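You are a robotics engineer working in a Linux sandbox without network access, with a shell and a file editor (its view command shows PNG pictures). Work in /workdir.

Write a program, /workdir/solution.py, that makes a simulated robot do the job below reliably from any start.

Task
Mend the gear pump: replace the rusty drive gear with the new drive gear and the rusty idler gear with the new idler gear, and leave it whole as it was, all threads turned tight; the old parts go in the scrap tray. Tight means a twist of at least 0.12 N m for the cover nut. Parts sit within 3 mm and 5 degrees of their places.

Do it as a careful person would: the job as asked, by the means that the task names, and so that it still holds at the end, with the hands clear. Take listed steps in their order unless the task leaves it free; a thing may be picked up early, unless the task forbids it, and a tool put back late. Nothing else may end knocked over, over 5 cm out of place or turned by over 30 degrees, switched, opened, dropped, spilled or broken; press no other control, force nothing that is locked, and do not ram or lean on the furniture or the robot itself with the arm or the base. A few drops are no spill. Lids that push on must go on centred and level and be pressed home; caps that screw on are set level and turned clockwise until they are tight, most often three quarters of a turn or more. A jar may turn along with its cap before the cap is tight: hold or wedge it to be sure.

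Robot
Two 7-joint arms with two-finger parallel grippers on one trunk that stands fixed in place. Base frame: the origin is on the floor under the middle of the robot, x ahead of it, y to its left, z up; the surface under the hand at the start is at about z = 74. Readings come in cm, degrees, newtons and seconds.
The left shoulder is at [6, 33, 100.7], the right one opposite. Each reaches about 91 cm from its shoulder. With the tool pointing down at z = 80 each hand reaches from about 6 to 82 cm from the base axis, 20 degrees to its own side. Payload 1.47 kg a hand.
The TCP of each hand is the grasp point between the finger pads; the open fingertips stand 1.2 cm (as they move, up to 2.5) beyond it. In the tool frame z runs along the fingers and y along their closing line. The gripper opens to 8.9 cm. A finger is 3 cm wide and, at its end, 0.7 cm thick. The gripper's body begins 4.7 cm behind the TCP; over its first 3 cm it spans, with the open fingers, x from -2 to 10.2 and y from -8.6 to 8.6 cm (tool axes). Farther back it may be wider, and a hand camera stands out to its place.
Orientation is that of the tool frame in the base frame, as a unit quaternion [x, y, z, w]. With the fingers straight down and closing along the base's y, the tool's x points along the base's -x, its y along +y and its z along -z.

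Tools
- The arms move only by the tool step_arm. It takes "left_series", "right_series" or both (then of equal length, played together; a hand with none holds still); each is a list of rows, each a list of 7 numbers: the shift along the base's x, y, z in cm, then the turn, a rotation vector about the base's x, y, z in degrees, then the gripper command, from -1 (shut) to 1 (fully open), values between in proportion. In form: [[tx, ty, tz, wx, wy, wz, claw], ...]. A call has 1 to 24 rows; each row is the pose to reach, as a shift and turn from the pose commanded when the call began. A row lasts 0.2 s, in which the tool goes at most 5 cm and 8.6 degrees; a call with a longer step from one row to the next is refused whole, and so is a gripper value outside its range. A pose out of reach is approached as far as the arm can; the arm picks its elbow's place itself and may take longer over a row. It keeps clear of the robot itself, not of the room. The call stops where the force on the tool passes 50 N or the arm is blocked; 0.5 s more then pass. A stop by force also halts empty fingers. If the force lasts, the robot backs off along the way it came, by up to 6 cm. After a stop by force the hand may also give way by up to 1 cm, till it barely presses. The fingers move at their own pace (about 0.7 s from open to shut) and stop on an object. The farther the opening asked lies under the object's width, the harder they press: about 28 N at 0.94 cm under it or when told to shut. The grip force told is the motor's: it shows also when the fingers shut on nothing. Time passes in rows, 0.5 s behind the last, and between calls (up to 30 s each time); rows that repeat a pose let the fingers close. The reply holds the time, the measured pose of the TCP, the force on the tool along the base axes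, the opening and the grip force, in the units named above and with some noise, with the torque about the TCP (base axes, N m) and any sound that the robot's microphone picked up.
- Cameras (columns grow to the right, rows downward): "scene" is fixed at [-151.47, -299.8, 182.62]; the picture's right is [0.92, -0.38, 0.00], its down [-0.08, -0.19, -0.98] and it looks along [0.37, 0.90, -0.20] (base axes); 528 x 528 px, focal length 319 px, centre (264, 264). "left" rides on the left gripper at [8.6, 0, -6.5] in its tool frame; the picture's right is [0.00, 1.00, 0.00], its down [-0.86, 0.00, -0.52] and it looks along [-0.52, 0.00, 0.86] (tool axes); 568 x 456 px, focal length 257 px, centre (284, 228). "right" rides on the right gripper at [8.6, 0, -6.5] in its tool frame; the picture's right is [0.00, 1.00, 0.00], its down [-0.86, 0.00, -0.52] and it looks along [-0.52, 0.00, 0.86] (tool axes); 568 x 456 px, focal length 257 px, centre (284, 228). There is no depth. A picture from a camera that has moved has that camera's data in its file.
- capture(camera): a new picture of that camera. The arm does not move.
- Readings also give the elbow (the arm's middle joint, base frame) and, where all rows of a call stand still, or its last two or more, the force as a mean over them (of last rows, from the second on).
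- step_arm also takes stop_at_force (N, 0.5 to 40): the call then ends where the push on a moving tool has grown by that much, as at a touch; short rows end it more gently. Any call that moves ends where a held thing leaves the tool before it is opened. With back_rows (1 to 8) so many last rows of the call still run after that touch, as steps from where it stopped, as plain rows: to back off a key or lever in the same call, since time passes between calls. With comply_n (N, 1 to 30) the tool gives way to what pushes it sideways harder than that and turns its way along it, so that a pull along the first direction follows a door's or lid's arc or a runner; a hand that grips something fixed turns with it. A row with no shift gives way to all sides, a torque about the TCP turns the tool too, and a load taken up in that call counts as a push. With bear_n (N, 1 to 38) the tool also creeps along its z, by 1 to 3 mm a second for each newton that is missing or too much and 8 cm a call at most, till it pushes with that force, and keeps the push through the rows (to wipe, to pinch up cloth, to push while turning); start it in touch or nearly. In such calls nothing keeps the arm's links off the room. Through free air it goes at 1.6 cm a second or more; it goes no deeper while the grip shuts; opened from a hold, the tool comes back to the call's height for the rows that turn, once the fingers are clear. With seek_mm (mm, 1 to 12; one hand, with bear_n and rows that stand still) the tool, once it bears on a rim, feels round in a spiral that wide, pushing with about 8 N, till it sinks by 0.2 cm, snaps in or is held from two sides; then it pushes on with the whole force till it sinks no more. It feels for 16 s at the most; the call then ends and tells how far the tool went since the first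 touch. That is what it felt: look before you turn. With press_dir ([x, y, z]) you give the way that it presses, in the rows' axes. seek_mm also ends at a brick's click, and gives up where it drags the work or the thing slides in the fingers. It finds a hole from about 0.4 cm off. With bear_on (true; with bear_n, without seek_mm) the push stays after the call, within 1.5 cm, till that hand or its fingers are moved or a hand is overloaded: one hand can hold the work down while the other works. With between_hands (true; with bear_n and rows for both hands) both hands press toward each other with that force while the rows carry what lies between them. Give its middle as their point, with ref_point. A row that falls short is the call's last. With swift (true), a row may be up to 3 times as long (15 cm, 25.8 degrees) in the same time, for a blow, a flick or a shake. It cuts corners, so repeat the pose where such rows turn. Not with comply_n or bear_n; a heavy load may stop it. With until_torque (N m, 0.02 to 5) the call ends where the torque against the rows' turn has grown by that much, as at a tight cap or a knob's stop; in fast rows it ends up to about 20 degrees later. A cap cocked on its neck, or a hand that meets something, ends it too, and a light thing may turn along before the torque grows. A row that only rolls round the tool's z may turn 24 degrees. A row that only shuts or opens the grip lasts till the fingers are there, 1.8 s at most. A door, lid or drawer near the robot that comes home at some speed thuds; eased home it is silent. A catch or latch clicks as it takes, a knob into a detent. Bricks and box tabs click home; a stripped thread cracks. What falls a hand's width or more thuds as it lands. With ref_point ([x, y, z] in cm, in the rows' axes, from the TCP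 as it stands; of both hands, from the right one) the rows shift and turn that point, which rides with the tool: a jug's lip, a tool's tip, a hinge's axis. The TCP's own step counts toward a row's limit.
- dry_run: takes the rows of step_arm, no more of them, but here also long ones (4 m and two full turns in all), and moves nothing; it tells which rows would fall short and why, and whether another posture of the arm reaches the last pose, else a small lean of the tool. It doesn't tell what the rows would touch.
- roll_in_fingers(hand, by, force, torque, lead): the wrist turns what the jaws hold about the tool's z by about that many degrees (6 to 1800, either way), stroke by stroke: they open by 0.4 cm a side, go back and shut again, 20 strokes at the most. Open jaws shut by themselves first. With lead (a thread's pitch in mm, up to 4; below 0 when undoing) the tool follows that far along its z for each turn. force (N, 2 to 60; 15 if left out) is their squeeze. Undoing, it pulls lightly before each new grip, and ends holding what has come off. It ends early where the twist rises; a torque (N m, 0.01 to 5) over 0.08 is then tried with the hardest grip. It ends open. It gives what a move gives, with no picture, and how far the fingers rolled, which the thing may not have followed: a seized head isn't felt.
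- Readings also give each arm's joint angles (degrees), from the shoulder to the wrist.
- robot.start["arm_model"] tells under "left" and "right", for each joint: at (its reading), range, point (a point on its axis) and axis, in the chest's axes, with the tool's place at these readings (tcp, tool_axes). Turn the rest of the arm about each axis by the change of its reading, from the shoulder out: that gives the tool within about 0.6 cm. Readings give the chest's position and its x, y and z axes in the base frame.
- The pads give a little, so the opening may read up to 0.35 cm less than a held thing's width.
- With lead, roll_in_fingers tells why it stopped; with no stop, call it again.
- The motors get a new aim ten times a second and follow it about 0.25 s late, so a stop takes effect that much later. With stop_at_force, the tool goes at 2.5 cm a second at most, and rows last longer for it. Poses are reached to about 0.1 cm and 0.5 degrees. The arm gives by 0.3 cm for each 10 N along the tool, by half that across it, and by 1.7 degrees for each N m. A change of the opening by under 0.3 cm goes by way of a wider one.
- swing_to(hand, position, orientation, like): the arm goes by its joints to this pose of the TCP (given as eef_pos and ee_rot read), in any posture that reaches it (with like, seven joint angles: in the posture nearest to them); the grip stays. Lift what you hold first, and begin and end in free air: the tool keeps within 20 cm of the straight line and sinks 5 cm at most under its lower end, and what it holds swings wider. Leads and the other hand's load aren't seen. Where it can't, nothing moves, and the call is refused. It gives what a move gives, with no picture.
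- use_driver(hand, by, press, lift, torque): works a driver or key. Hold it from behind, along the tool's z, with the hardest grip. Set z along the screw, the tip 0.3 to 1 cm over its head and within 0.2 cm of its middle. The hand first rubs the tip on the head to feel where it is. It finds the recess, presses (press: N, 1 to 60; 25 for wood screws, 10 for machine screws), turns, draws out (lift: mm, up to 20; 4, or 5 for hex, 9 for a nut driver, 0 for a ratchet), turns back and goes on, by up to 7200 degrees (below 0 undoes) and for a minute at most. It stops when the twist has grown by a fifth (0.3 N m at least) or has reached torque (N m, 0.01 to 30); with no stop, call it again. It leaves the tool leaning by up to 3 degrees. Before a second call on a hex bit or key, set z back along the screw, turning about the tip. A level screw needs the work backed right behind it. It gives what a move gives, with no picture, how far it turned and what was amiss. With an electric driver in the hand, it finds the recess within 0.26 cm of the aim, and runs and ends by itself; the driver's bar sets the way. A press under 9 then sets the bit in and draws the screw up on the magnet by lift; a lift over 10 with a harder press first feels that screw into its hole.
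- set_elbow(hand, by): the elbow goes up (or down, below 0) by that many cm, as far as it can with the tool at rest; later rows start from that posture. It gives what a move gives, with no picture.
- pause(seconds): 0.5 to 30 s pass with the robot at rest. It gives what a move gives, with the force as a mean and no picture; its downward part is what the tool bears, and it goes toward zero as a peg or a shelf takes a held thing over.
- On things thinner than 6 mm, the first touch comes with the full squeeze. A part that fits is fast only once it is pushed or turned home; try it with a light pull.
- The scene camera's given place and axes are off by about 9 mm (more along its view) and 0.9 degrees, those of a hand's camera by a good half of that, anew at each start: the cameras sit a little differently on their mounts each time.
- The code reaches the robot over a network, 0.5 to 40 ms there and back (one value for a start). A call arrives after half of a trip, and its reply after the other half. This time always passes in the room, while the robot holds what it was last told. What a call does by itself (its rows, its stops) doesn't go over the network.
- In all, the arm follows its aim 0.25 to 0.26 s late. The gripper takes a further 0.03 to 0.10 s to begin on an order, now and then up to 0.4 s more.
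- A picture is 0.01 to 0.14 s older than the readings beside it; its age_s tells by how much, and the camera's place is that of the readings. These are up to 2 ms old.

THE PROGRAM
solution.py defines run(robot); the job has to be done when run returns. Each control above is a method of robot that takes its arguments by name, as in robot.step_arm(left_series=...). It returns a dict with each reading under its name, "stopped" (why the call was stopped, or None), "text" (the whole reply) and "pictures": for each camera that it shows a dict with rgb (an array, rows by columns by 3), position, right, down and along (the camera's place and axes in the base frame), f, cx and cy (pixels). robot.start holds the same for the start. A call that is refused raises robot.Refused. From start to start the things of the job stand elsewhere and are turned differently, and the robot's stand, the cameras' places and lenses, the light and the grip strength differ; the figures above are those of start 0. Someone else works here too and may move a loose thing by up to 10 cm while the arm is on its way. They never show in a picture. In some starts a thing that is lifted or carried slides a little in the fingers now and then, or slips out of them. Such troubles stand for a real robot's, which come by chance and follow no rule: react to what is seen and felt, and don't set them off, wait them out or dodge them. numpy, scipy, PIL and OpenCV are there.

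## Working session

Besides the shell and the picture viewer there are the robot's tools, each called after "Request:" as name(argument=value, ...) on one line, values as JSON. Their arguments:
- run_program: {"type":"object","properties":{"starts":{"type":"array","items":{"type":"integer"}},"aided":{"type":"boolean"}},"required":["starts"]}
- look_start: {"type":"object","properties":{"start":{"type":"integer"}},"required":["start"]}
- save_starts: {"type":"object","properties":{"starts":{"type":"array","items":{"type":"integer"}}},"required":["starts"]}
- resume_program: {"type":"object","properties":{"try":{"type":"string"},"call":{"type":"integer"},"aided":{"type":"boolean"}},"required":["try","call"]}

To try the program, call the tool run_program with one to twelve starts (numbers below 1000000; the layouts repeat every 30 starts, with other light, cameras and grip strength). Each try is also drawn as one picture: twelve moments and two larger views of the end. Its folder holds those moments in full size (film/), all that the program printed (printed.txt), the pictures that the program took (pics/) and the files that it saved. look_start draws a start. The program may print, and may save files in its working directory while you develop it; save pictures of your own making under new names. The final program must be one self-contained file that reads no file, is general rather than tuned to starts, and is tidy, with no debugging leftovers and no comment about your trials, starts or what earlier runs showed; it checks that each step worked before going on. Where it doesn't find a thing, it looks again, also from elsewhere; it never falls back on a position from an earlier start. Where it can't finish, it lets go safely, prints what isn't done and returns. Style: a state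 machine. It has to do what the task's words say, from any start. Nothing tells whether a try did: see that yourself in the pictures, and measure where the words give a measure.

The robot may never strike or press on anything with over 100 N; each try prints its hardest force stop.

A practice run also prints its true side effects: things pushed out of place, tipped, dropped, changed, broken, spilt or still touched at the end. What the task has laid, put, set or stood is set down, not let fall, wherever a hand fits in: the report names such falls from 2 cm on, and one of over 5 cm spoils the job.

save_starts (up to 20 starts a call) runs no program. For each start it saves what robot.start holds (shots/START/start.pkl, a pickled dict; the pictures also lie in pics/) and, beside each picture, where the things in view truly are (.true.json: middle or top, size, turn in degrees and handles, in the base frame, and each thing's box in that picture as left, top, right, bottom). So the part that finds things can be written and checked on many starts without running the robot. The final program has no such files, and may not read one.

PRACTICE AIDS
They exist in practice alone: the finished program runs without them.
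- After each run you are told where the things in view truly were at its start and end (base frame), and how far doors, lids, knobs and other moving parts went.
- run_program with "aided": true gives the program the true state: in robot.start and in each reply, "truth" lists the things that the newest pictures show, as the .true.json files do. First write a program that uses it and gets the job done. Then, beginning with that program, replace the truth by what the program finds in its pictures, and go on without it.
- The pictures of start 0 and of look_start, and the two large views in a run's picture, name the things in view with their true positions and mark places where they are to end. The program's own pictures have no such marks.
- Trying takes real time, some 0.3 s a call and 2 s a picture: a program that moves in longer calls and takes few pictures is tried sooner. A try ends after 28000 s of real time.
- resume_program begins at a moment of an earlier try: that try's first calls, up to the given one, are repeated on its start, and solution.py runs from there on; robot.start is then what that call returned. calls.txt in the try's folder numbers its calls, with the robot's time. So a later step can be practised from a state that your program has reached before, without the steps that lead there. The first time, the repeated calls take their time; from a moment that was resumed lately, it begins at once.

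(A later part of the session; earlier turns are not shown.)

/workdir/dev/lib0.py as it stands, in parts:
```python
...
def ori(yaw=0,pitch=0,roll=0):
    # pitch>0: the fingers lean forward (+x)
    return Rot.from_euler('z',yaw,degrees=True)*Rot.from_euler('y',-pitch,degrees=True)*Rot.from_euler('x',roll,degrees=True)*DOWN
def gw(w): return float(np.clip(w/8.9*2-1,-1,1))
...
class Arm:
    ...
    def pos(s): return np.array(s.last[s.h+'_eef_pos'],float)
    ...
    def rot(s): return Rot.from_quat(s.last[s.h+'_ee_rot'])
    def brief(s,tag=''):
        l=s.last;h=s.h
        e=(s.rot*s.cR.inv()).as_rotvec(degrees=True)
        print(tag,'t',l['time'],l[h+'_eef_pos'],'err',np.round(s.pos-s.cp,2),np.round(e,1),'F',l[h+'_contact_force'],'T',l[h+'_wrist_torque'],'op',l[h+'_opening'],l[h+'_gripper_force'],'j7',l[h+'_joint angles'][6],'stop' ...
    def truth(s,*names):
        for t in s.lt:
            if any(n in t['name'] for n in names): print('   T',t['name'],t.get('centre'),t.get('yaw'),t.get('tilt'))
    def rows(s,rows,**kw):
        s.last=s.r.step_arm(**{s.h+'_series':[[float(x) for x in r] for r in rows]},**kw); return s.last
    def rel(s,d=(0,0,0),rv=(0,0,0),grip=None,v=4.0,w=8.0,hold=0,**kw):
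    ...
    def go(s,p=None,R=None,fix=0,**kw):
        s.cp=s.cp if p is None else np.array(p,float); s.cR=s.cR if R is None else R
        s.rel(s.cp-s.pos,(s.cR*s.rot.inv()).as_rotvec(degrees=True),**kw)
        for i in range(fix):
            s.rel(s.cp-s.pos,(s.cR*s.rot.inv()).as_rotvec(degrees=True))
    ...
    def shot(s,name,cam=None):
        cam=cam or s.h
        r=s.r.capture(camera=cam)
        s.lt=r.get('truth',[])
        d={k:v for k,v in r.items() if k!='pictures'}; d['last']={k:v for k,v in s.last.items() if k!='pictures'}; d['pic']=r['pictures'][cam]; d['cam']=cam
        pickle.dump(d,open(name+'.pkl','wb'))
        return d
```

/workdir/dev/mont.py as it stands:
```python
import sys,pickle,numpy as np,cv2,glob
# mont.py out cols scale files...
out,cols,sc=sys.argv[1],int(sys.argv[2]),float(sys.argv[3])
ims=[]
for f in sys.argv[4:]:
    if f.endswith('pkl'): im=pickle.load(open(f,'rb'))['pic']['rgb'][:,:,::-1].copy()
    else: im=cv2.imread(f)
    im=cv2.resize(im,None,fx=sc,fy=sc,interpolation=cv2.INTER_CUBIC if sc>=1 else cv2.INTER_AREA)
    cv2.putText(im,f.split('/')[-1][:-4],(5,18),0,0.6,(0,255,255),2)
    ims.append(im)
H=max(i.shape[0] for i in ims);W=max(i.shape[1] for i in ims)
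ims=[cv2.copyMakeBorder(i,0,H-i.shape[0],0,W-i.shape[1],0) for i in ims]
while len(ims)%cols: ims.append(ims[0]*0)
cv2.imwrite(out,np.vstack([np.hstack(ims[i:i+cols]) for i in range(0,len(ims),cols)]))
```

Request:
run_program(starts=[0], aided=true)

```text
start 0: the program ran to its end; ended at 244 s after 60 calls; force stops 0; side effects: gp nut1 is still touched; picture: runs/005_start0/film.png
truly, at the start (base frame, cm): new drive gear middle [67.2, -10.0, 78.7], turned 68.0 degrees; new idler gear middle [64.3, 8.7, 77.4], turned -139.0 degrees; wear plate middle [51.0, 3.5, 80.9], turned -90.0 degrees; pump cover middle [51.0, 3.5, 82.4], turned -90.0 degrees; cover nut middle [51.0, 9.3, 83.7], turned -90.0 degrees; cover nut middle [51.0, -2.3, 83.7], turned -90.0 degrees; rusty drive gear middle [51.0, 5.3, 80.3], turned -90.0 degrees; scrap top [40.0, -22.5, 74.4], turned -90.0 degrees; scrap tray middle [40.0, -22.5, 75.7], turned -90.0 degrees
truly, at the end (base frame, cm): new drive gear middle [67.2, -10.0, 78.7], turned 68.0 degrees; new idler gear middle [64.3, 8.7, 77.4], turned -139.0 degrees; wear plate middle [51.0, 3.5, 80.9], turned -90.0 degrees; pump cover middle [51.0, 3.5, 82.4], turned -90.0 degrees; cover nut middle [51.0, 9.3, 83.7], turned -90.0 degrees; cover nut middle [50.9, -2.3, 85.2], turned 120.0 degrees; rusty drive gear middle [51.0, 5.3, 80.3], turned -90.0 degrees; scrap top [40.0, -22.5, 74.4], turned -90.0 degrees; scrap tray middle [40.0, -22.5, 75.7], turned -90.0 degrees; leaflet middle [81.7, 2.3, 87.3], turned -89.0 degrees
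on the row's line, as far along as the tool got stopped in row 9 (left hand): the force on the tool changed by as much as was asked; the commanded pose now lies on the row's line, as far along as the tool got
  p t 45.1 [45.05, 24.99, 76.45] err [ 0.05 -0.01 -1.05] [0. 0. 0.] F [-0.2, 0.8, 0.5] T [0.0, 0.04, -0.01] op 0.04 23.0 j7 -174.1 stop None left_mean force: [0.0, -0.25, 0.44] | right_mean force: [-0.05, 0.26, -0.19]
g t 48.3 [60.0, 8.58, 87.87] err [ 0.   -0.12 -0.13] [0.2 0.2 0. ] F [-0.2, -0.2, -0.7] T [0.01, 0.02, 0.0] op 8.83 0.0 j7 -160.3 stop None 
g t 51.3 [61.99, 8.68, 88.07] err [-0.01 -0.02  0.07] [-0.  -0.2  0.3] F [0.7, -0.2, -0.1] T [0.01, 0.02, -0.02] op 8.83 0.0 j7 -76.6 stop None 
g t 53.1 [63.99, 9.06, 88.01] err [-0.01  0.06  0.01] [ 0.1 -0.  -0.2] F [-0.3, 0.4, 0.2] T [0.0, 0.0, 0.04] op 8.83 0.1 j7 -36.4 stop None 
at nut t 57.2 [50.98, -2.38, 85.64] err [-0.02 -0.08  0.04] [-0.2 -0.3  0.2] F [0.0, -0.3, 0.2] T [-0.02, 0.02, -0.01] op 2.99 0.0 j7 -61.6 stop None 
   T cover nut [51.0, 9.3, 83.7] -90.0 0
   T cover nut [51.0, -2.3, 83.7] -90.0 0
roll t 107.7 [50.98, -2.23, 85.94] err [-0.02  0.07  0.34] [ -1.4   1.7 179.7] F [0.5, -0.7, -0.8] T [0.01, 0.01, 0.04] op 2.94 0.0 j7 117.0 stop None left_mean force: [0.09, -0.2, -0.17] | right_mean force: [0.02, -0.07, 0.06] | fingers rolled: -720.0 | strokes: 5
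   T cover nut [51.0, 9.3, 83.7] -90.0 0
   T cover nut [51.0, -2.3, 84.0] -91.0 0
roll t 166.5 [50.94, -2.28, 86.21] err [-0.06  0.02  0.61] [ -2.3   2.  179.3] F [-0.6, -0.1, 0.3] T [0.0, 0.01, 0.0] op 2.94 0.0 j7 120.3 stop None left_mean force: [0.13, -0.06, -0.01] | right_mean force: [0.08, 0.24, -0.04] | fingers rolled: -720.0 | strokes: 5
   T cover nut [51.0, 9.3, 83.7] -90.0 0
   T cover nut [51.0, -2.3, 84.3] -95.0 0
roll t 226.7 [50.94, -2.26, 86.49] err [-0.06  0.04  0.89] [ -2.5   2.  179.5] F [0.4, 0.6, 0.0] T [0.0, 0.0, -0.01] op 3.06 0.1 j7 120.6 stop None left_mean force: [-0.04, 0.14, 0.27] | right_mean force: [0.01, 0.14, 0.25] | fingers rolled: -720.0 | strokes: 5
   T cover nut [51.0, 9.3, 83.7] -90.0 0
   T cover nut [51.0, -2.3, 84.6] -120.0 0
roll t 243.7 [50.8, -2.2, 87.08] err [-0.2   0.1   1.48] [   1.5   -3.  -120.1] F [-0.2, -0.4, 0.3] T [-0.02, 0.0, -0.01] op 1.67 28.0 j7 175.6 stop it has come off its thread and is still held fingers rolled: -240.0 | strokes: 2 | stopped: it has come off its thread and is still held
   T cover nut [51.0, 9.3, 83.7] -90.0 0
   T cover nut [50.9, -2.3, 85.2] 120.0 5
```

```bash
cd /workdir; cat $(ls -d runs/* | tail -1)/printed.txt
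```

```text
a t 4.2 [45.04, 24.92, 90.2] err [ 0.04 -0.08  0.2 ] [0.  0.2 0. ] F [0.2, -0.1, 0.3] T [0.06, 0.0, -0.01] op 8.89 0.0 j7 -160.9 stop None 
p t 5.2 [45.05, 24.9, 90.24] err [ 0.05 -0.1   0.24] [0. 0. 0.] F [-0.4, 0.3, -0.1] T [-0.03, 0.0, 0.03] op 8.89 0.0 j7 -160.7 stop None left_mean force: [-0.03, 0.22, -0.19] | right_mean force: [-0.08, 0.05, 0.1]
p t 6.2 [45.05, 24.9, 90.24] err [ 0.05 -0.1   0.24] [0. 0. 0.] F [0.2, 0.5, 0.4] T [-0.02, 0.0, 0.01] op 8.89 0.0 j7 -160.7 stop None left_mean force: [-0.02, -0.13, 0.1] | right_mean force: [-0.06, -0.13, -0.05]
p t 7.2 [45.05, 24.9, 90.24] err [ 0.05 -0.1   0.24] [0. 0. 0.] F [-0.2, 0.5, -0.1] T [0.01, 0.01, 0.0] op 8.89 0.0 j7 -160.7 stop None left_mean force: [0.19, -0.06, 0.16] | right_mean force: [-0.2, -0.13, 0.02]
fix t 8.0 [45.03, 25.02, 89.83] err [ 0.03  0.02 -0.17] [0.  0.  0.1] F [0.2, 0.5, -0.6] T [0.02, 0.0, 0.01] op 8.89 0.1 j7 -161.0 stop None 
fix t 8.7 [45.01, 25.01, 89.99] err [ 0.01  0.01 -0.01] [0. 0. 0.] F [-0.3, -0.3, 0.6] T [0.02, -0.05, -0.01] op 8.89 0.1 j7 -160.9 stop None 
fix t 9.4 [45.02, 25.01, 89.99] err [ 0.02  0.01 -0.01] [0. 0. 0.] F [0.2, 0.0, 0.3] T [0.01, 0.02, 0.0] op 8.89 0.0 j7 -160.9 stop None 
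(0.05, 0, 0) t 10.1 [45.01, 25.01, 89.98] err [ 0.01  0.01 -0.02] [0. 0. 0.] F [0.8, -0.7, -0.3] T [0.0, -0.01, -0.03] op 8.89 0.0 j7 -160.9 stop None 
(0.05, 0, 0) t 10.8 [45.05, 25.08, 90.0] err [0.05 0.08 0.  ] [0.  0.  0.1] F [0.2, 0.4, 0.1] T [-0.02, 0.01, 0.01] op 8.89 0.2 j7 -161.0 stop None 
(-0.05, 0, 0) t 11.6 [45.02, 24.98, 89.97] err [ 0.02 -0.02 -0.03] [0. 0. 0.] F [0.0, 0.0, 0.7] T [0.03, 0.06, -0.01] op 8.89 0.0 j7 -160.9 stop None 
(0, 0.05, 0) t 12.3 [44.95, 25.12, 89.99] err [-0.05  0.12 -0.01] [0. 0. 0.] F [-0.4, 0.3, -0.8] T [0.03, 0.02, -0.01] op 8.89 0.0 j7 -160.9 stop None 
(0, -0.05, 0) t 13.0 [45.02, 25.07, 90.02] err [0.02 0.07 0.02] [0. 0. 0.] F [-0.5, 0.4, -0.8] T [0.0, -0.01, 0.04] op 8.89 0.0 j7 -161.0 stop None 
(0, 0, 0.05) t 13.7 [44.93, 25.1, 90.0] err [-0.07  0.1   0.  ] [0. 0. 0.] F [1.4, -0.2, 1.0] T [0.0, -0.02, -0.02] op 8.89 0.1 j7 -160.9 stop None 
(0, 0, -0.05) t 14.4 [45.0, 24.98, 89.98] err [ 0.   -0.02 -0.02] [0. 0. 0.] F [0.1, -0.8, -0.5] T [0.0, 0.02, 0.02] op 8.89 0.0 j7 -160.9 stop None 
w8.9 t 16.4 [45.01, 25.15, 77.52] err [0.01 0.15 0.02] [0. 0. 0.] F [-0.1, 0.3, -0.8] T [0.0, -0.02, -0.01] op 8.89 0.1 j7 -175.0 stop None left_mean force: [0.08, -0.14, 0.1] | right_mean force: [-0.15, -0.1, -0.17]
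  touch t 20.4 [44.93, 25.08, 75.24] err [-0.07  0.08 -2.26] [0.  0.  0.1] F [1.0, 0.0, 0.0] T [0.04, 0.01, -0.02] op 8.89 0.2 j7 -176.1 stop stopped in row 18 (left hand): the force on the tool changed by as much as was asked; the commanded pose now lies on the row's line, as far along as the tool got stopped in row 18 (left hand): the force on the tool changed by as much as was asked; the commanded pose now lies on the row's line, as far along as the tool got
  p t 21.4 [44.92, 25.09, 75.24] err [-0.08  0.09 -2.26] [0. 0. 0.] F [-0.9, -0.1, 0.6] T [-0.02, 0.03, -0.02] op 8.89 0.1 j7 -176.1 stop None left_mean force: [0.04, -0.09, -0.11] | right_mean force: [0.01, 0.08, -0.09]
w6 t 22.7 [44.96, 25.06, 77.52] err [-0.04  0.06  0.02] [0. 0. 0.] F [-0.4, 0.3, -0.4] T [-0.03, 0.0, 0.04] op 5.97 0.0 j7 -173.3 stop None left_mean force: [-0.12, 0.23, 0.02] | right_mean force: [0.2, 0.14, 0.05]
  touch t 25.5 [44.98, 25.0, 76.11] err [-0.02  0.   -1.39] [0. 0. 0.] F [0.1, -0.4, -0.2] T [-0.02, 0.03, -0.03] op 5.97 0.1 j7 -174.8 stop stopped in row 11 (left hand): the force on the tool changed by as much as was asked; the commanded pose now lies on the row's line, as far along as the tool got stopped in row 11 (left hand): the force on the tool changed by as much as was asked; the commanded pose now lies on the row's line, as far along as the tool got
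  p t 26.5 [45.1, 24.95, 76.12] err [ 0.1  -0.05 -1.38] [0. 0. 0.] F [-0.8, -0.5, -0.2] T [-0.02, -0.06, 0.01] op 5.97 0.1 j7 -174.8 stop None left_mean force: [0.1, -0.05, -0.05] | right_mean force: [-0.37, 0.1, 0.16]
w4 t 27.8 [44.93, 24.99, 77.46] err [-0.07 -0.01 -0.04] [0. 0. 0.] F [-0.3, -0.2, -0.7] T [0.01, 0.02, -0.02] op 4.0 0.0 j7 -173.2 stop None left_mean force: [-0.08, 0.08, 0.12] | right_mean force: [-0.36, 0.12, -0.18]
  touch t 30.1 [44.95, 24.95, 76.42] err [-0.05 -0.05 -1.08] [0.  0.  0.1] F [0.6, 0.9, 0.4] T [-0.03, 0.02, 0.02] op 4.0 0.1 j7 -174.2 stop stopped in row 9 (left hand): the force on the tool changed by as much as was asked; the commanded pose now lies on the row's line, as far along as the tool got stopped in row 9 (left hand): the force on the tool changed by as much as was asked; the commanded pose now lies on the row's line, as far along as the tool got
  p t 31.1 [44.95, 24.95, 76.42] err [-0.05 -0.05 -1.08] [0.  0.  0.1] F [0.3, 0.2, 0.2] T [0.02, -0.03, -0.01] op 4.0 0.0 j7 -174.2 stop None left_mean force: [-0.09, 0.0, 0.18] | right_mean force: [-0.31, -0.03, -0.1]
w2 t 32.4 [44.95, 25.07, 77.47] err [-0.05  0.07 -0.03] [0. 0. 0.] F [1.4, 0.0, 0.2] T [-0.02, 0.01, 0.0] op 2.01 0.1 j7 -173.2 stop None left_mean force: [0.04, -0.23, -0.04] | right_mean force: [-0.02, 0.13, -0.01]
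  touch t 34.7 [45.01, 25.06, 76.5] err [ 0.01  0.06 -1.  ] [0.  0.  0.1] F [-0.3, 0.1, 0.1] T [0.03, -0.01, -0.01] op 2.01 0.0 j7 -174.2 stop stopped in row 9 (left hand): the force on the tool changed by as much as was asked; the commanded pose now lies on the row's line, as far along as the tool got stopped in row 9 (left hand): the force on the tool changed by as much as was asked; the commanded pose now lies on the row's line, as far along as the tool got
  p t 35.7 [45.01, 25.06, 76.51] err [ 0.01  0.06 -0.99] [0.  0.  0.1] F [0.1, 0.3, 0.4] T [0.02, 0.01, -0.05] op 2.01 0.0 j7 -174.2 stop None left_mean force: [0.12, -0.14, 0.11] | right_mean force: [0.01, -0.08, -0.24]
w1.2 t 37.0 [44.89, 25.01, 77.47] err [-0.11  0.01 -0.03] [ 0.   0.  -0.5] F [1.2, 0.1, 0.6] T [-0.02, -0.01, 0.04] op 1.19 0.0 j7 -173.5 stop None left_mean force: [0.22, -0.07, -0.15] | right_mean force: [0.05, -0.07, 0.15]
  touch t 39.5 [44.9, 25.05, 76.52] err [-0.1   0.05 -0.98] [ 0.   0.  -0.5] F [0.0, -0.2, -1.1] T [0.01, -0.02, 0.02] op 1.19 0.0 j7 -174.5 stop stopped in row 10 (left hand): the force on the tool changed by as much as was asked; the commanded pose now lies on the row's line, as far along as the tool got stopped in row 10 (left hand): the force on the tool changed by as much as was asked; the commanded pose now lies on the row's line, as far along as the tool got
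  p t 40.5 [44.91, 25.06, 76.52] err [-0.09  0.06 -0.98] [ 0.   0.  -0.5] F [0.8, -0.5, 0.5] T [0.02, 0.01, 0.0] op 1.19 0.0 j7 -174.5 stop None left_mean force: [-0.08, 0.15, 0.37] | right_mean force: [-0.2, 0.0, -0.06]
w0 t 41.8 [45.12, 24.96, 77.43] err [ 0.12 -0.04 -0.07] [0. 0. 0.] F [0.0, 0.2, -0.2] T [0.01, 0.0, 0.01] op 0.04 22.5 j7 -173.1 stop None left_mean force: [0.1, -0.25, 0.39] | right_mean force: [0.16, -0.01, 0.0]
  touch t 44.1 [45.05, 24.99, 76.45] err [ 0.05 -0.01 -1.05] [0. 0. 0.] F [-0.2, 0.0, -0.5] T [-0.01, 0.01, -0.02] op 0.04 22.7 j7 -174.0 stop stopped in row 9 (left hand): the force on the tool changed by as much as was asked; the commanded pose now lies on the row's line, as far along as the tool got stopped in row 9 (left hand): the force on the tool changed by as much as was asked; the commanded pose now lies on the row's line, as far along as the tool got
  p t 45.1 [45.05, 24.99, 76.45] err [ 0.05 -0.01 -1.05] [0. 0. 0.] F [-0.2, 0.8, 0.5] T [0.0, 0.04, -0.01] op 0.04 23.0 j7 -174.1 stop None left_mean force: [0.0, -0.25, 0.44] | right_mean force: [-0.05, 0.26, -0.19]
g t 48.3 [60.0, 8.58, 87.87] err [ 0.   -0.12 -0.13] [0.2 0.2 0. ] F [-0.2, -0.2, -0.7] T [0.01, 0.02, 0.0] op 8.83 0.0 j7 -160.3 stop None 
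g t 51.3 [61.99, 8.68, 88.07] err [-0.01 -0.02  0.07] [-0.  -0.2  0.3] F [0.7, -0.2, -0.1] T [0.01, 0.02, -0.02] op 8.83 0.0 j7 -76.6 stop None 
g t 53.1 [63.99, 9.06, 88.01] err [-0.01  0.06  0.01] [ 0.1 -0.  -0.2] F [-0.3, 0.4, 0.2] T [0.0, 0.0, 0.04] op 8.83 0.1 j7 -36.4 stop None 
at nut t 57.2 [50.98, -2.38, 85.64] err [-0.02 -0.08  0.04] [-0.2 -0.3  0.2] F [0.0, -0.3, 0.2] T [-0.02, 0.02, -0.01] op 2.99 0.0 j7 -61.6 stop None 
   T cover nut [51.0, 9.3, 83.7] -90.0 0
   T cover nut [51.0, -2.3, 83.7] -90.0 0
roll t 107.7 [50.98, -2.23, 85.94] err [-0.02  0.07  0.34] [ -1.4   1.7 179.7] F [0.5, -0.7, -0.8] T [0.01, 0.01, 0.04] op 2.94 0.0 j7 117.0 stop None left_mean force: [0.09, -0.2, -0.17] | right_mean force: [0.02, -0.07, 0.06] | fingers rolled: -720.0 | strokes: 5
   T cover nut [51.0, 9.3, 83.7] -90.0 0
   T cover nut [51.0, -2.3, 84.0] -91.0 0
roll t 166.5 [50.94, -2.28, 86.21] err [-0.06  0.02  0.61] [ -2.3   2.  179.3] F [-0.6, -0.1, 0.3] T [0.0, 0.01, 0.0] op 2.94 0.0 j7 120.3 stop None left_mean force: [0.13, -0.06, -0.01] | right_mean force: [0.08, 0.24, -0.04] | fingers rolled: -720.0 | strokes: 5
   T cover nut [51.0, 9.3, 83.7] -90.0 0
   T cover nut [51.0, -2.3, 84.3] -95.0 0
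roll t 226.7 [50.94, -2.26, 86.49] err [-0.06  0.04  0.89] [ -2.5   2.  179.5] F [0.4, 0.6, 0.0] T [0.0, 0.0, -0.01] op 3.06 0.1 j7 120.6 stop None left_mean force: [-0.04, 0.14, 0.27] | right_mean force: [0.01, 0.14, 0.25] | fingers rolled: -720.0 | strokes: 5
   T cover nut [51.0, 9.3, 83.7] -90.0 0
   T cover nut [51.0, -2.3, 84.6] -120.0 0
roll t 243.7 [50.8, -2.2, 87.08] err [-0.2   0.1   1.48] [   1.5   -3.  -120.1] F [-0.2, -0.4, 0.3] T [-0.02, 0.0, -0.01] op 1.67 28.0 j7 175.6 stop it has come off its thread and is still held fingers rolled: -240.0 | strokes: 2 | stopped: it has come off its thread and is still held
   T cover nut [51.0, 9.3, 83.7] -90.0 0
   T cover nut [50.9, -2.3, 85.2] 120.0 5
```

```bash
cd /workdir; python3 dev/mont.py v/a.png 3 1.1 runs/005_start0/{f4,f1.2,g0,g1,g2,n0,n1,r2,r3}.pkl; python3 dev/ba.py runs/005_start0/{f4,g0,g1,g2,n0,n1,r2,r3}.pkl
```

```text
6 940 479 med 0.149 [-0.092 -0.521  0.807 -0.292  0.003 -0.359] sd [0.009 0.144 0.226 0.032 0.019 0.023]
7 940 443 med 0.269 [-0.143  1.765 -4.264 -1.154 -0.135  0.146  9.435] sd [0.009 0.162 0.271 0.038 0.019 0.033 0.261]
8 940 476 med 0.142 [-0.081 -0.456  0.585 -0.319 -0.03  -0.311  0.805 -0.001] sd [0.011 0.166 0.279 0.036 0.026 0.034 0.441 0.001]
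10 940 483 med 0.177 [-0.198  0.693 -1.976 -0.104 -0.342  0.118  2.701 -0.004 -2.546 -3.546] sd [0.009 0.142 0.236 0.091 0.032 0.03  0.578 0.001 0.238 0.578]
```

View /workdir/v/a.png

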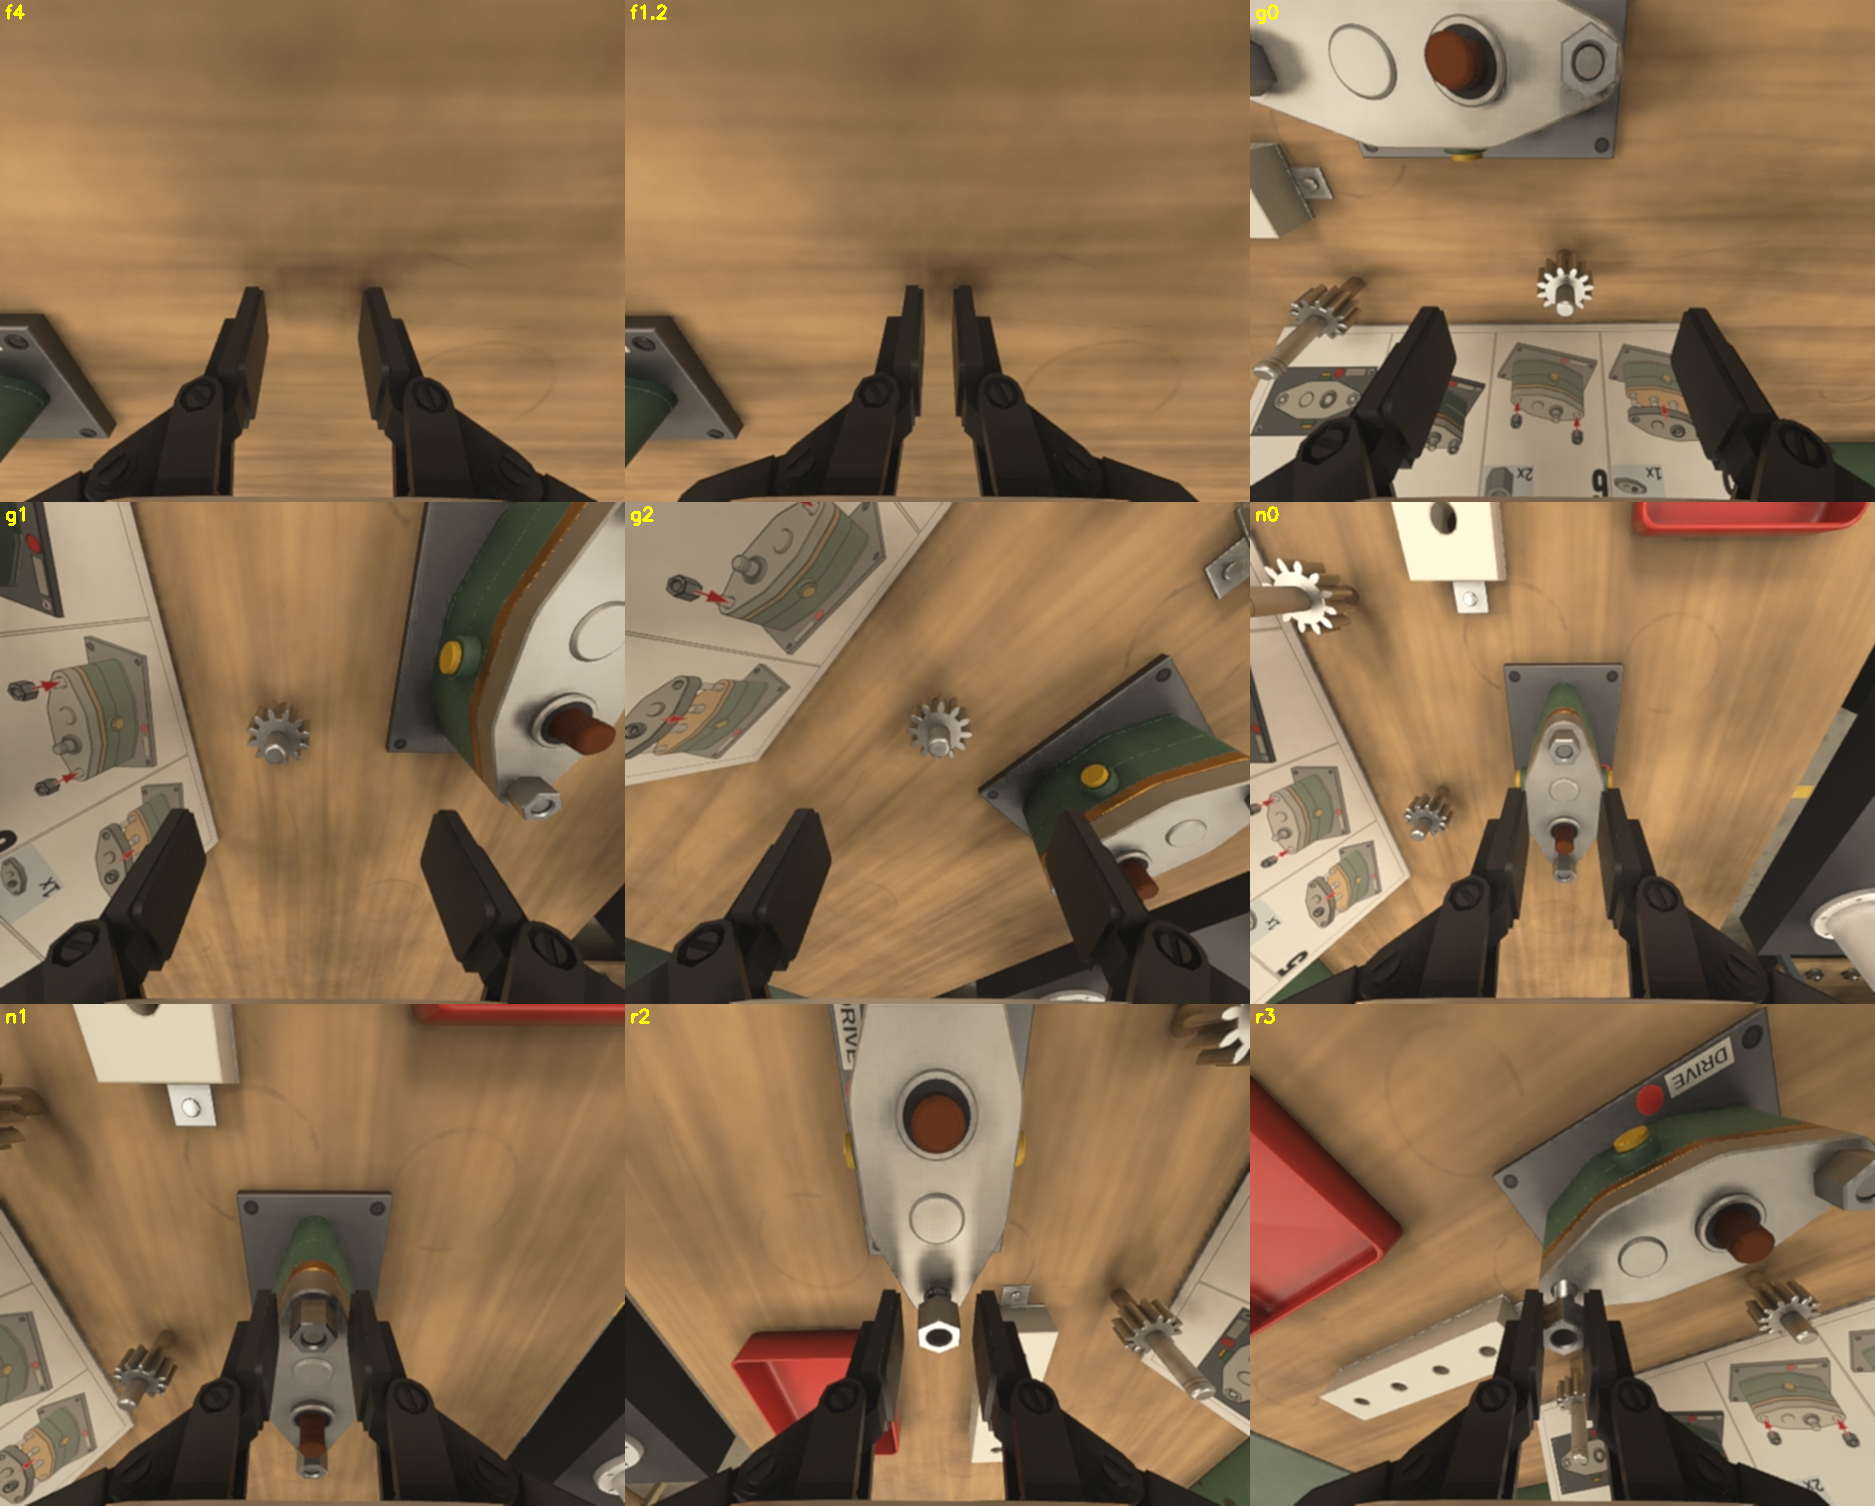

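```bash
cd /workdir; cat > dev/e3.py <<'E'
def turn(L,deg,dz=0,step=24,**kw):
    n=int(np.ceil(abs(deg)/step))
    ax=-L.rot.as_matrix()[:,2]
    L.rows([[0,0,dz*k/n,*(ax*deg*k/n),L.grip] for k in range(1,n+1)],**kw)
def undo(L,xy,name):
    z=85.75
    L.go([*xy,91],ori(0),grip=gw(2.8))
    for k in range(10):
        L.go([*xy,z],ori(0),fix=1)
        L.rel(grip=-1); L.brief(' shut')
        turn(L,300,0.125); L.brief(f'stroke{k}'); z+=0.125
        if k>=6:
            L.rel([0,0,0.25],hold=2); L.brief('  pull')
            if L.last['left_contact_force'][2]>-3:
                L.shot(name+'off'); L.truth('nut'); return
            L.rel([0,0,-0.25])
        L.rel(grip=gw(2.8)); turn(L,-300)
        if k in(0,5,6): L.shot(name+str(k)); L.truth('nut')
def put(L,p,R,w):
    L.go([p[0],p[1],L.pos[2]],R); L.go([p[0],p[1],p[2]+0.7]); L.rel([0,0,-1.5],v=0.15,stop_at_force=4); L.brief('put')
    L.rel(grip=gw(w)); L.rel([0,0,91-L.pos[2]])
def run(robot):
    L=Arm(robot,'left'); R=Arm(robot,'right')
    R.go([36,-35,110])
    for i,(xy,to) in enumerate([((51,-2.3),(52,22)),((51,9.3),(57,22))]):
        undo(L,xy,f'nut{i}_')
        L.rel([0,0,4]); turn(L,-210); L.shot(f'nut{i}_held')
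        put(L,[*to,76.8],ori(90),3)
        L.shot(f'nut{i}_put'); L.truth('nut')
    L.go([51,3.5,92],ori(90),grip=gw(7.2)); L.shot('c0')
    L.go([51,3.5,83.7],fix=1); L.rel(grip=-1); L.brief('cover grip'); L.shot('c1')
    L.rel([0,0,5],v=0.5,stop_at_force=15); L.brief('lift'); L.shot('c2'); L.truth('cover','plate')
    L.go([51,3.5,91]); put(L,[38,22,76.4],ori(90),7.2); L.shot('c3'); L.truth('cover')
    for i,(p,y,t) in enumerate([([51,3.5,90],0,0),([57,3.5,90],0,0),([51,8,90],90,0),([51,3.5,90],90,0)]):
        L.go(p,ori(y,t)); L.shot(f'p{i}')
    L.go([51,3.5,82.85],fix=1); L.rel(grip=-1); L.brief('plate grip'); L.shot('p4')
    L.rel([0,0,6],v=0.5,stop_at_force=15); L.brief('lift'); L.shot('p5'); L.truth('cover','plate','rusty')
    L.go([51,3.5,91]); put(L,[38,5,76.35],ori(90),7.2); L.shot('p6'); L.truth('plate')
    for i,(p,y,t) in enumerate([([51,3.5,90],0,0),([57,3.5,90],0,0),([51,8,90],90,0),([51,3.5,90],90,0)]):
        L.go(p,ori(y,t),grip=1); L.shot(f'o{i}')
    for nm,y,z,to in [('d',5.3,84.5,(42,-20)),('i',1.7,83.2,(38,-17))]:
        L.go([51,y,90],ori(90),grip=gw(2.6)); L.go([51,y,z],fix=1); L.rel(grip=-1); L.brief('gear grip'); L.shot(nm+'0')
        L.rel([0,0,6],v=0.5,stop_at_force=15); L.brief('lift'); L.shot(nm+'1'); L.truth('rusty')
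        L.go([51,y,z+11]); put(L,[*to,z-1.2],ori(90),3); L.shot(nm+'2'); L.truth('rusty')
    for i,(p,y,t) in enumerate([([51,3.5,90],0,0),([57,3.5,88],0,0),([51,8,88],90,0),([51,3.5,88],90,0),([47,3.5,86],0,20),([51,12,88],90,0),([54,3.5,88],180,0),([47,3.5,88],180,0)]):
        L.go(p,ori(y,t),grip=1); L.shot(f'e{i}')
E
cat dev/lib0.py dev/e3.py > solution.py
```

```text
(no output)
```

Request:
run_program(starts=[0], aided=true)

```text
start 0: the program ran to its end; ended at 273 s after 215 calls; force stops 0; side effects: none; picture: runs/006_start0/film.png
truly, at the start (base frame, cm): new drive gear middle [67.2, -10.0, 78.7], turned 68.0 degrees; new idler gear middle [64.3, 8.7, 77.4], turned -139.0 degrees; wear plate middle [51.0, 3.5, 80.9], turned -90.0 degrees; pump cover middle [51.0, 3.5, 82.4], turned -90.0 degrees; cover nut middle [51.0, 9.3, 83.7], turned -90.0 degrees; cover nut middle [51.0, -2.3, 83.7], turned -90.0 degrees; rusty drive gear middle [51.0, 5.3, 80.3], turned -90.0 degrees; scrap top [40.0, -22.5, 74.4], turned -90.0 degrees; scrap tray middle [40.0, -22.5, 75.7], turned -90.0 degrees
truly, at the end (base frame, cm): new idler gear middle [64.3, 8.7, 77.4], turned -139.0 degrees; wear plate middle [38.1, 5.1, 74.4], turned -90.0 degrees; pump cover middle [38.2, 22.0, 75.0], turned -90.0 degrees; cover nut middle [57.1, 22.2, 74.7], turned -60.0 degrees; cover nut middle [52.4, 22.1, 74.7], turned -60.0 degrees; rusty drive gear middle [42.4, -9.4, 76.0], turned -61.0 degrees; rusty idler gear middle [41.1, -13.1, 77.6], turned -63.0 degrees; scrap top [39.9, -23.7, 74.4], turned -90.0 degrees; scrap tray middle [39.9, -23.7, 75.7], turned -90.0 degrees; leaflet middle [81.7, 2.3, 87.3], turned -89.0 degrees
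[-0.03  0.02  0.02] [-0.1  0.1  0.4] F [1.3, -1.4, 0.3] T [0.03, 0.05, 0.0] op 5.58 27.5 j7 -31.0 stop None left_mean force: [0.18, 0.06, 0.18] | right_mean force: [-0.03, 0.03, -0.13]
lift t 210.9 [51.18, 3.49, 88.91] err [ 0.18 -0.01  6.06] [-0.2  0.   0.4] F [-0.1, 0.8, -4.2] T [-0.04, 0.02, 0.04] op 5.58 27.6 j7 -34.4 stop None 
   T wear plate [51.2, 3.5, 87.0] -90.0 0
   T pump cover [38.2, 22.0, 75.0] -90.0 0
   T cover nut [57.1, 22.2, 74.7] -60.0 0
   T cover nut [52.4, 22.1, 74.7] -60.0 0
   T rusty drive gear [51.0, 5.3, 80.3] -90.0 0
   T rusty idler gear [51.0, 1.7, 79.0] -75.0 0
put t 216.3 [38.12, 5.14, 76.34] err [ 0.12  0.14 -0.71] [ 0.2 -0.  -0.2] F [-0.3, 0.3, -1.9] T [-0.05, -0.01, -0.02] op 5.58 27.7 j7 -18.7 stop stopped in row 7 (left hand): the force on the tool changed by as much as was asked; the commanded pose now lies on the row's line, as far along as the tool got stopped in row 7 (left hand): the force on the tool changed by as much as was asked; the commanded pose now lies on the row's line, as far along as the tool got
   T wear plate [38.1, 5.1, 74.4] -90.0 0
gear grip t 230.2 [51.01, 5.3, 84.57] err [0.01 0.   0.07] [-0.1  0.1 -0.3] F [1.5, 0.0, 0.4] T [-0.01, -0.01, -0.01] op 1.39 27.9 j7 -33.6 stop None left_mean force: [0.23, -0.18, -0.14] | right_mean force: [0.05, 0.04, -0.02]
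lift t 233.2 [50.94, 5.16, 90.58] err [-0.06 -0.14  6.08] [ 0.1 -0.1 -0.2] F [1.2, 0.3, -2.8] T [-0.03, 0.01, 0.03] op 1.39 28.4 j7 -37.1 stop None 
   T rusty drive gear [51.0, 5.2, 86.4] -90.0 1
   T rusty idler gear [51.0, 1.7, 79.0] -75.0 0
put t 239.1 [45.35, -10.1, 93.95] err [3.35 9.9  9.95] [ 0.1 -0.2  0.1] F [0.2, -0.2, -2.4] T [0.03, 0.01, 0.0] op 1.39 28.0 j7 -9.1 stop None 
   T rusty drive gear [42.4, -9.4, 76.1] -45.0 90
gear grip t 244.9 [51.04, 1.66, 83.18] err [ 0.04 -0.04 -0.02] [-0.3 -0.2  0.2] F [-0.2, -0.6, 0.1] T [0.03, 0.01, 0.01] op 1.41 27.1 j7 -15.5 stop None left_mean force: [-0.57, -0.12, 0.3] | right_mean force: [-0.03, 0.15, -0.25]
lift t 247.8 [51.02, 1.69, 89.08] err [ 0.02 -0.01  5.88] [-0.2 -0.2  0.2] F [0.1, 1.0, -2.4] T [0.0, 0.02, -0.01] op 1.41 27.3 j7 -17.4 stop None 
   T rusty drive gear [42.6, -9.7, 76.1] -45.0 90
   T rusty idler gear [51.0, 1.7, 84.9] -76.0 0
put t 253.7 [41.36, -11.91, 91.81] err [3.36 5.09 9.11] [-0.2 -0.1 -0.2] F [0.4, 0.8, -1.2] T [-0.03, 0.01, 0.01] op 1.41 27.9 j7 -3.4 stop None 
   T rusty drive gear [42.4, -9.4, 76.0] -61.0 90
   T rusty idler gear [41.1, -13.1, 77.6] -63.0 16
```

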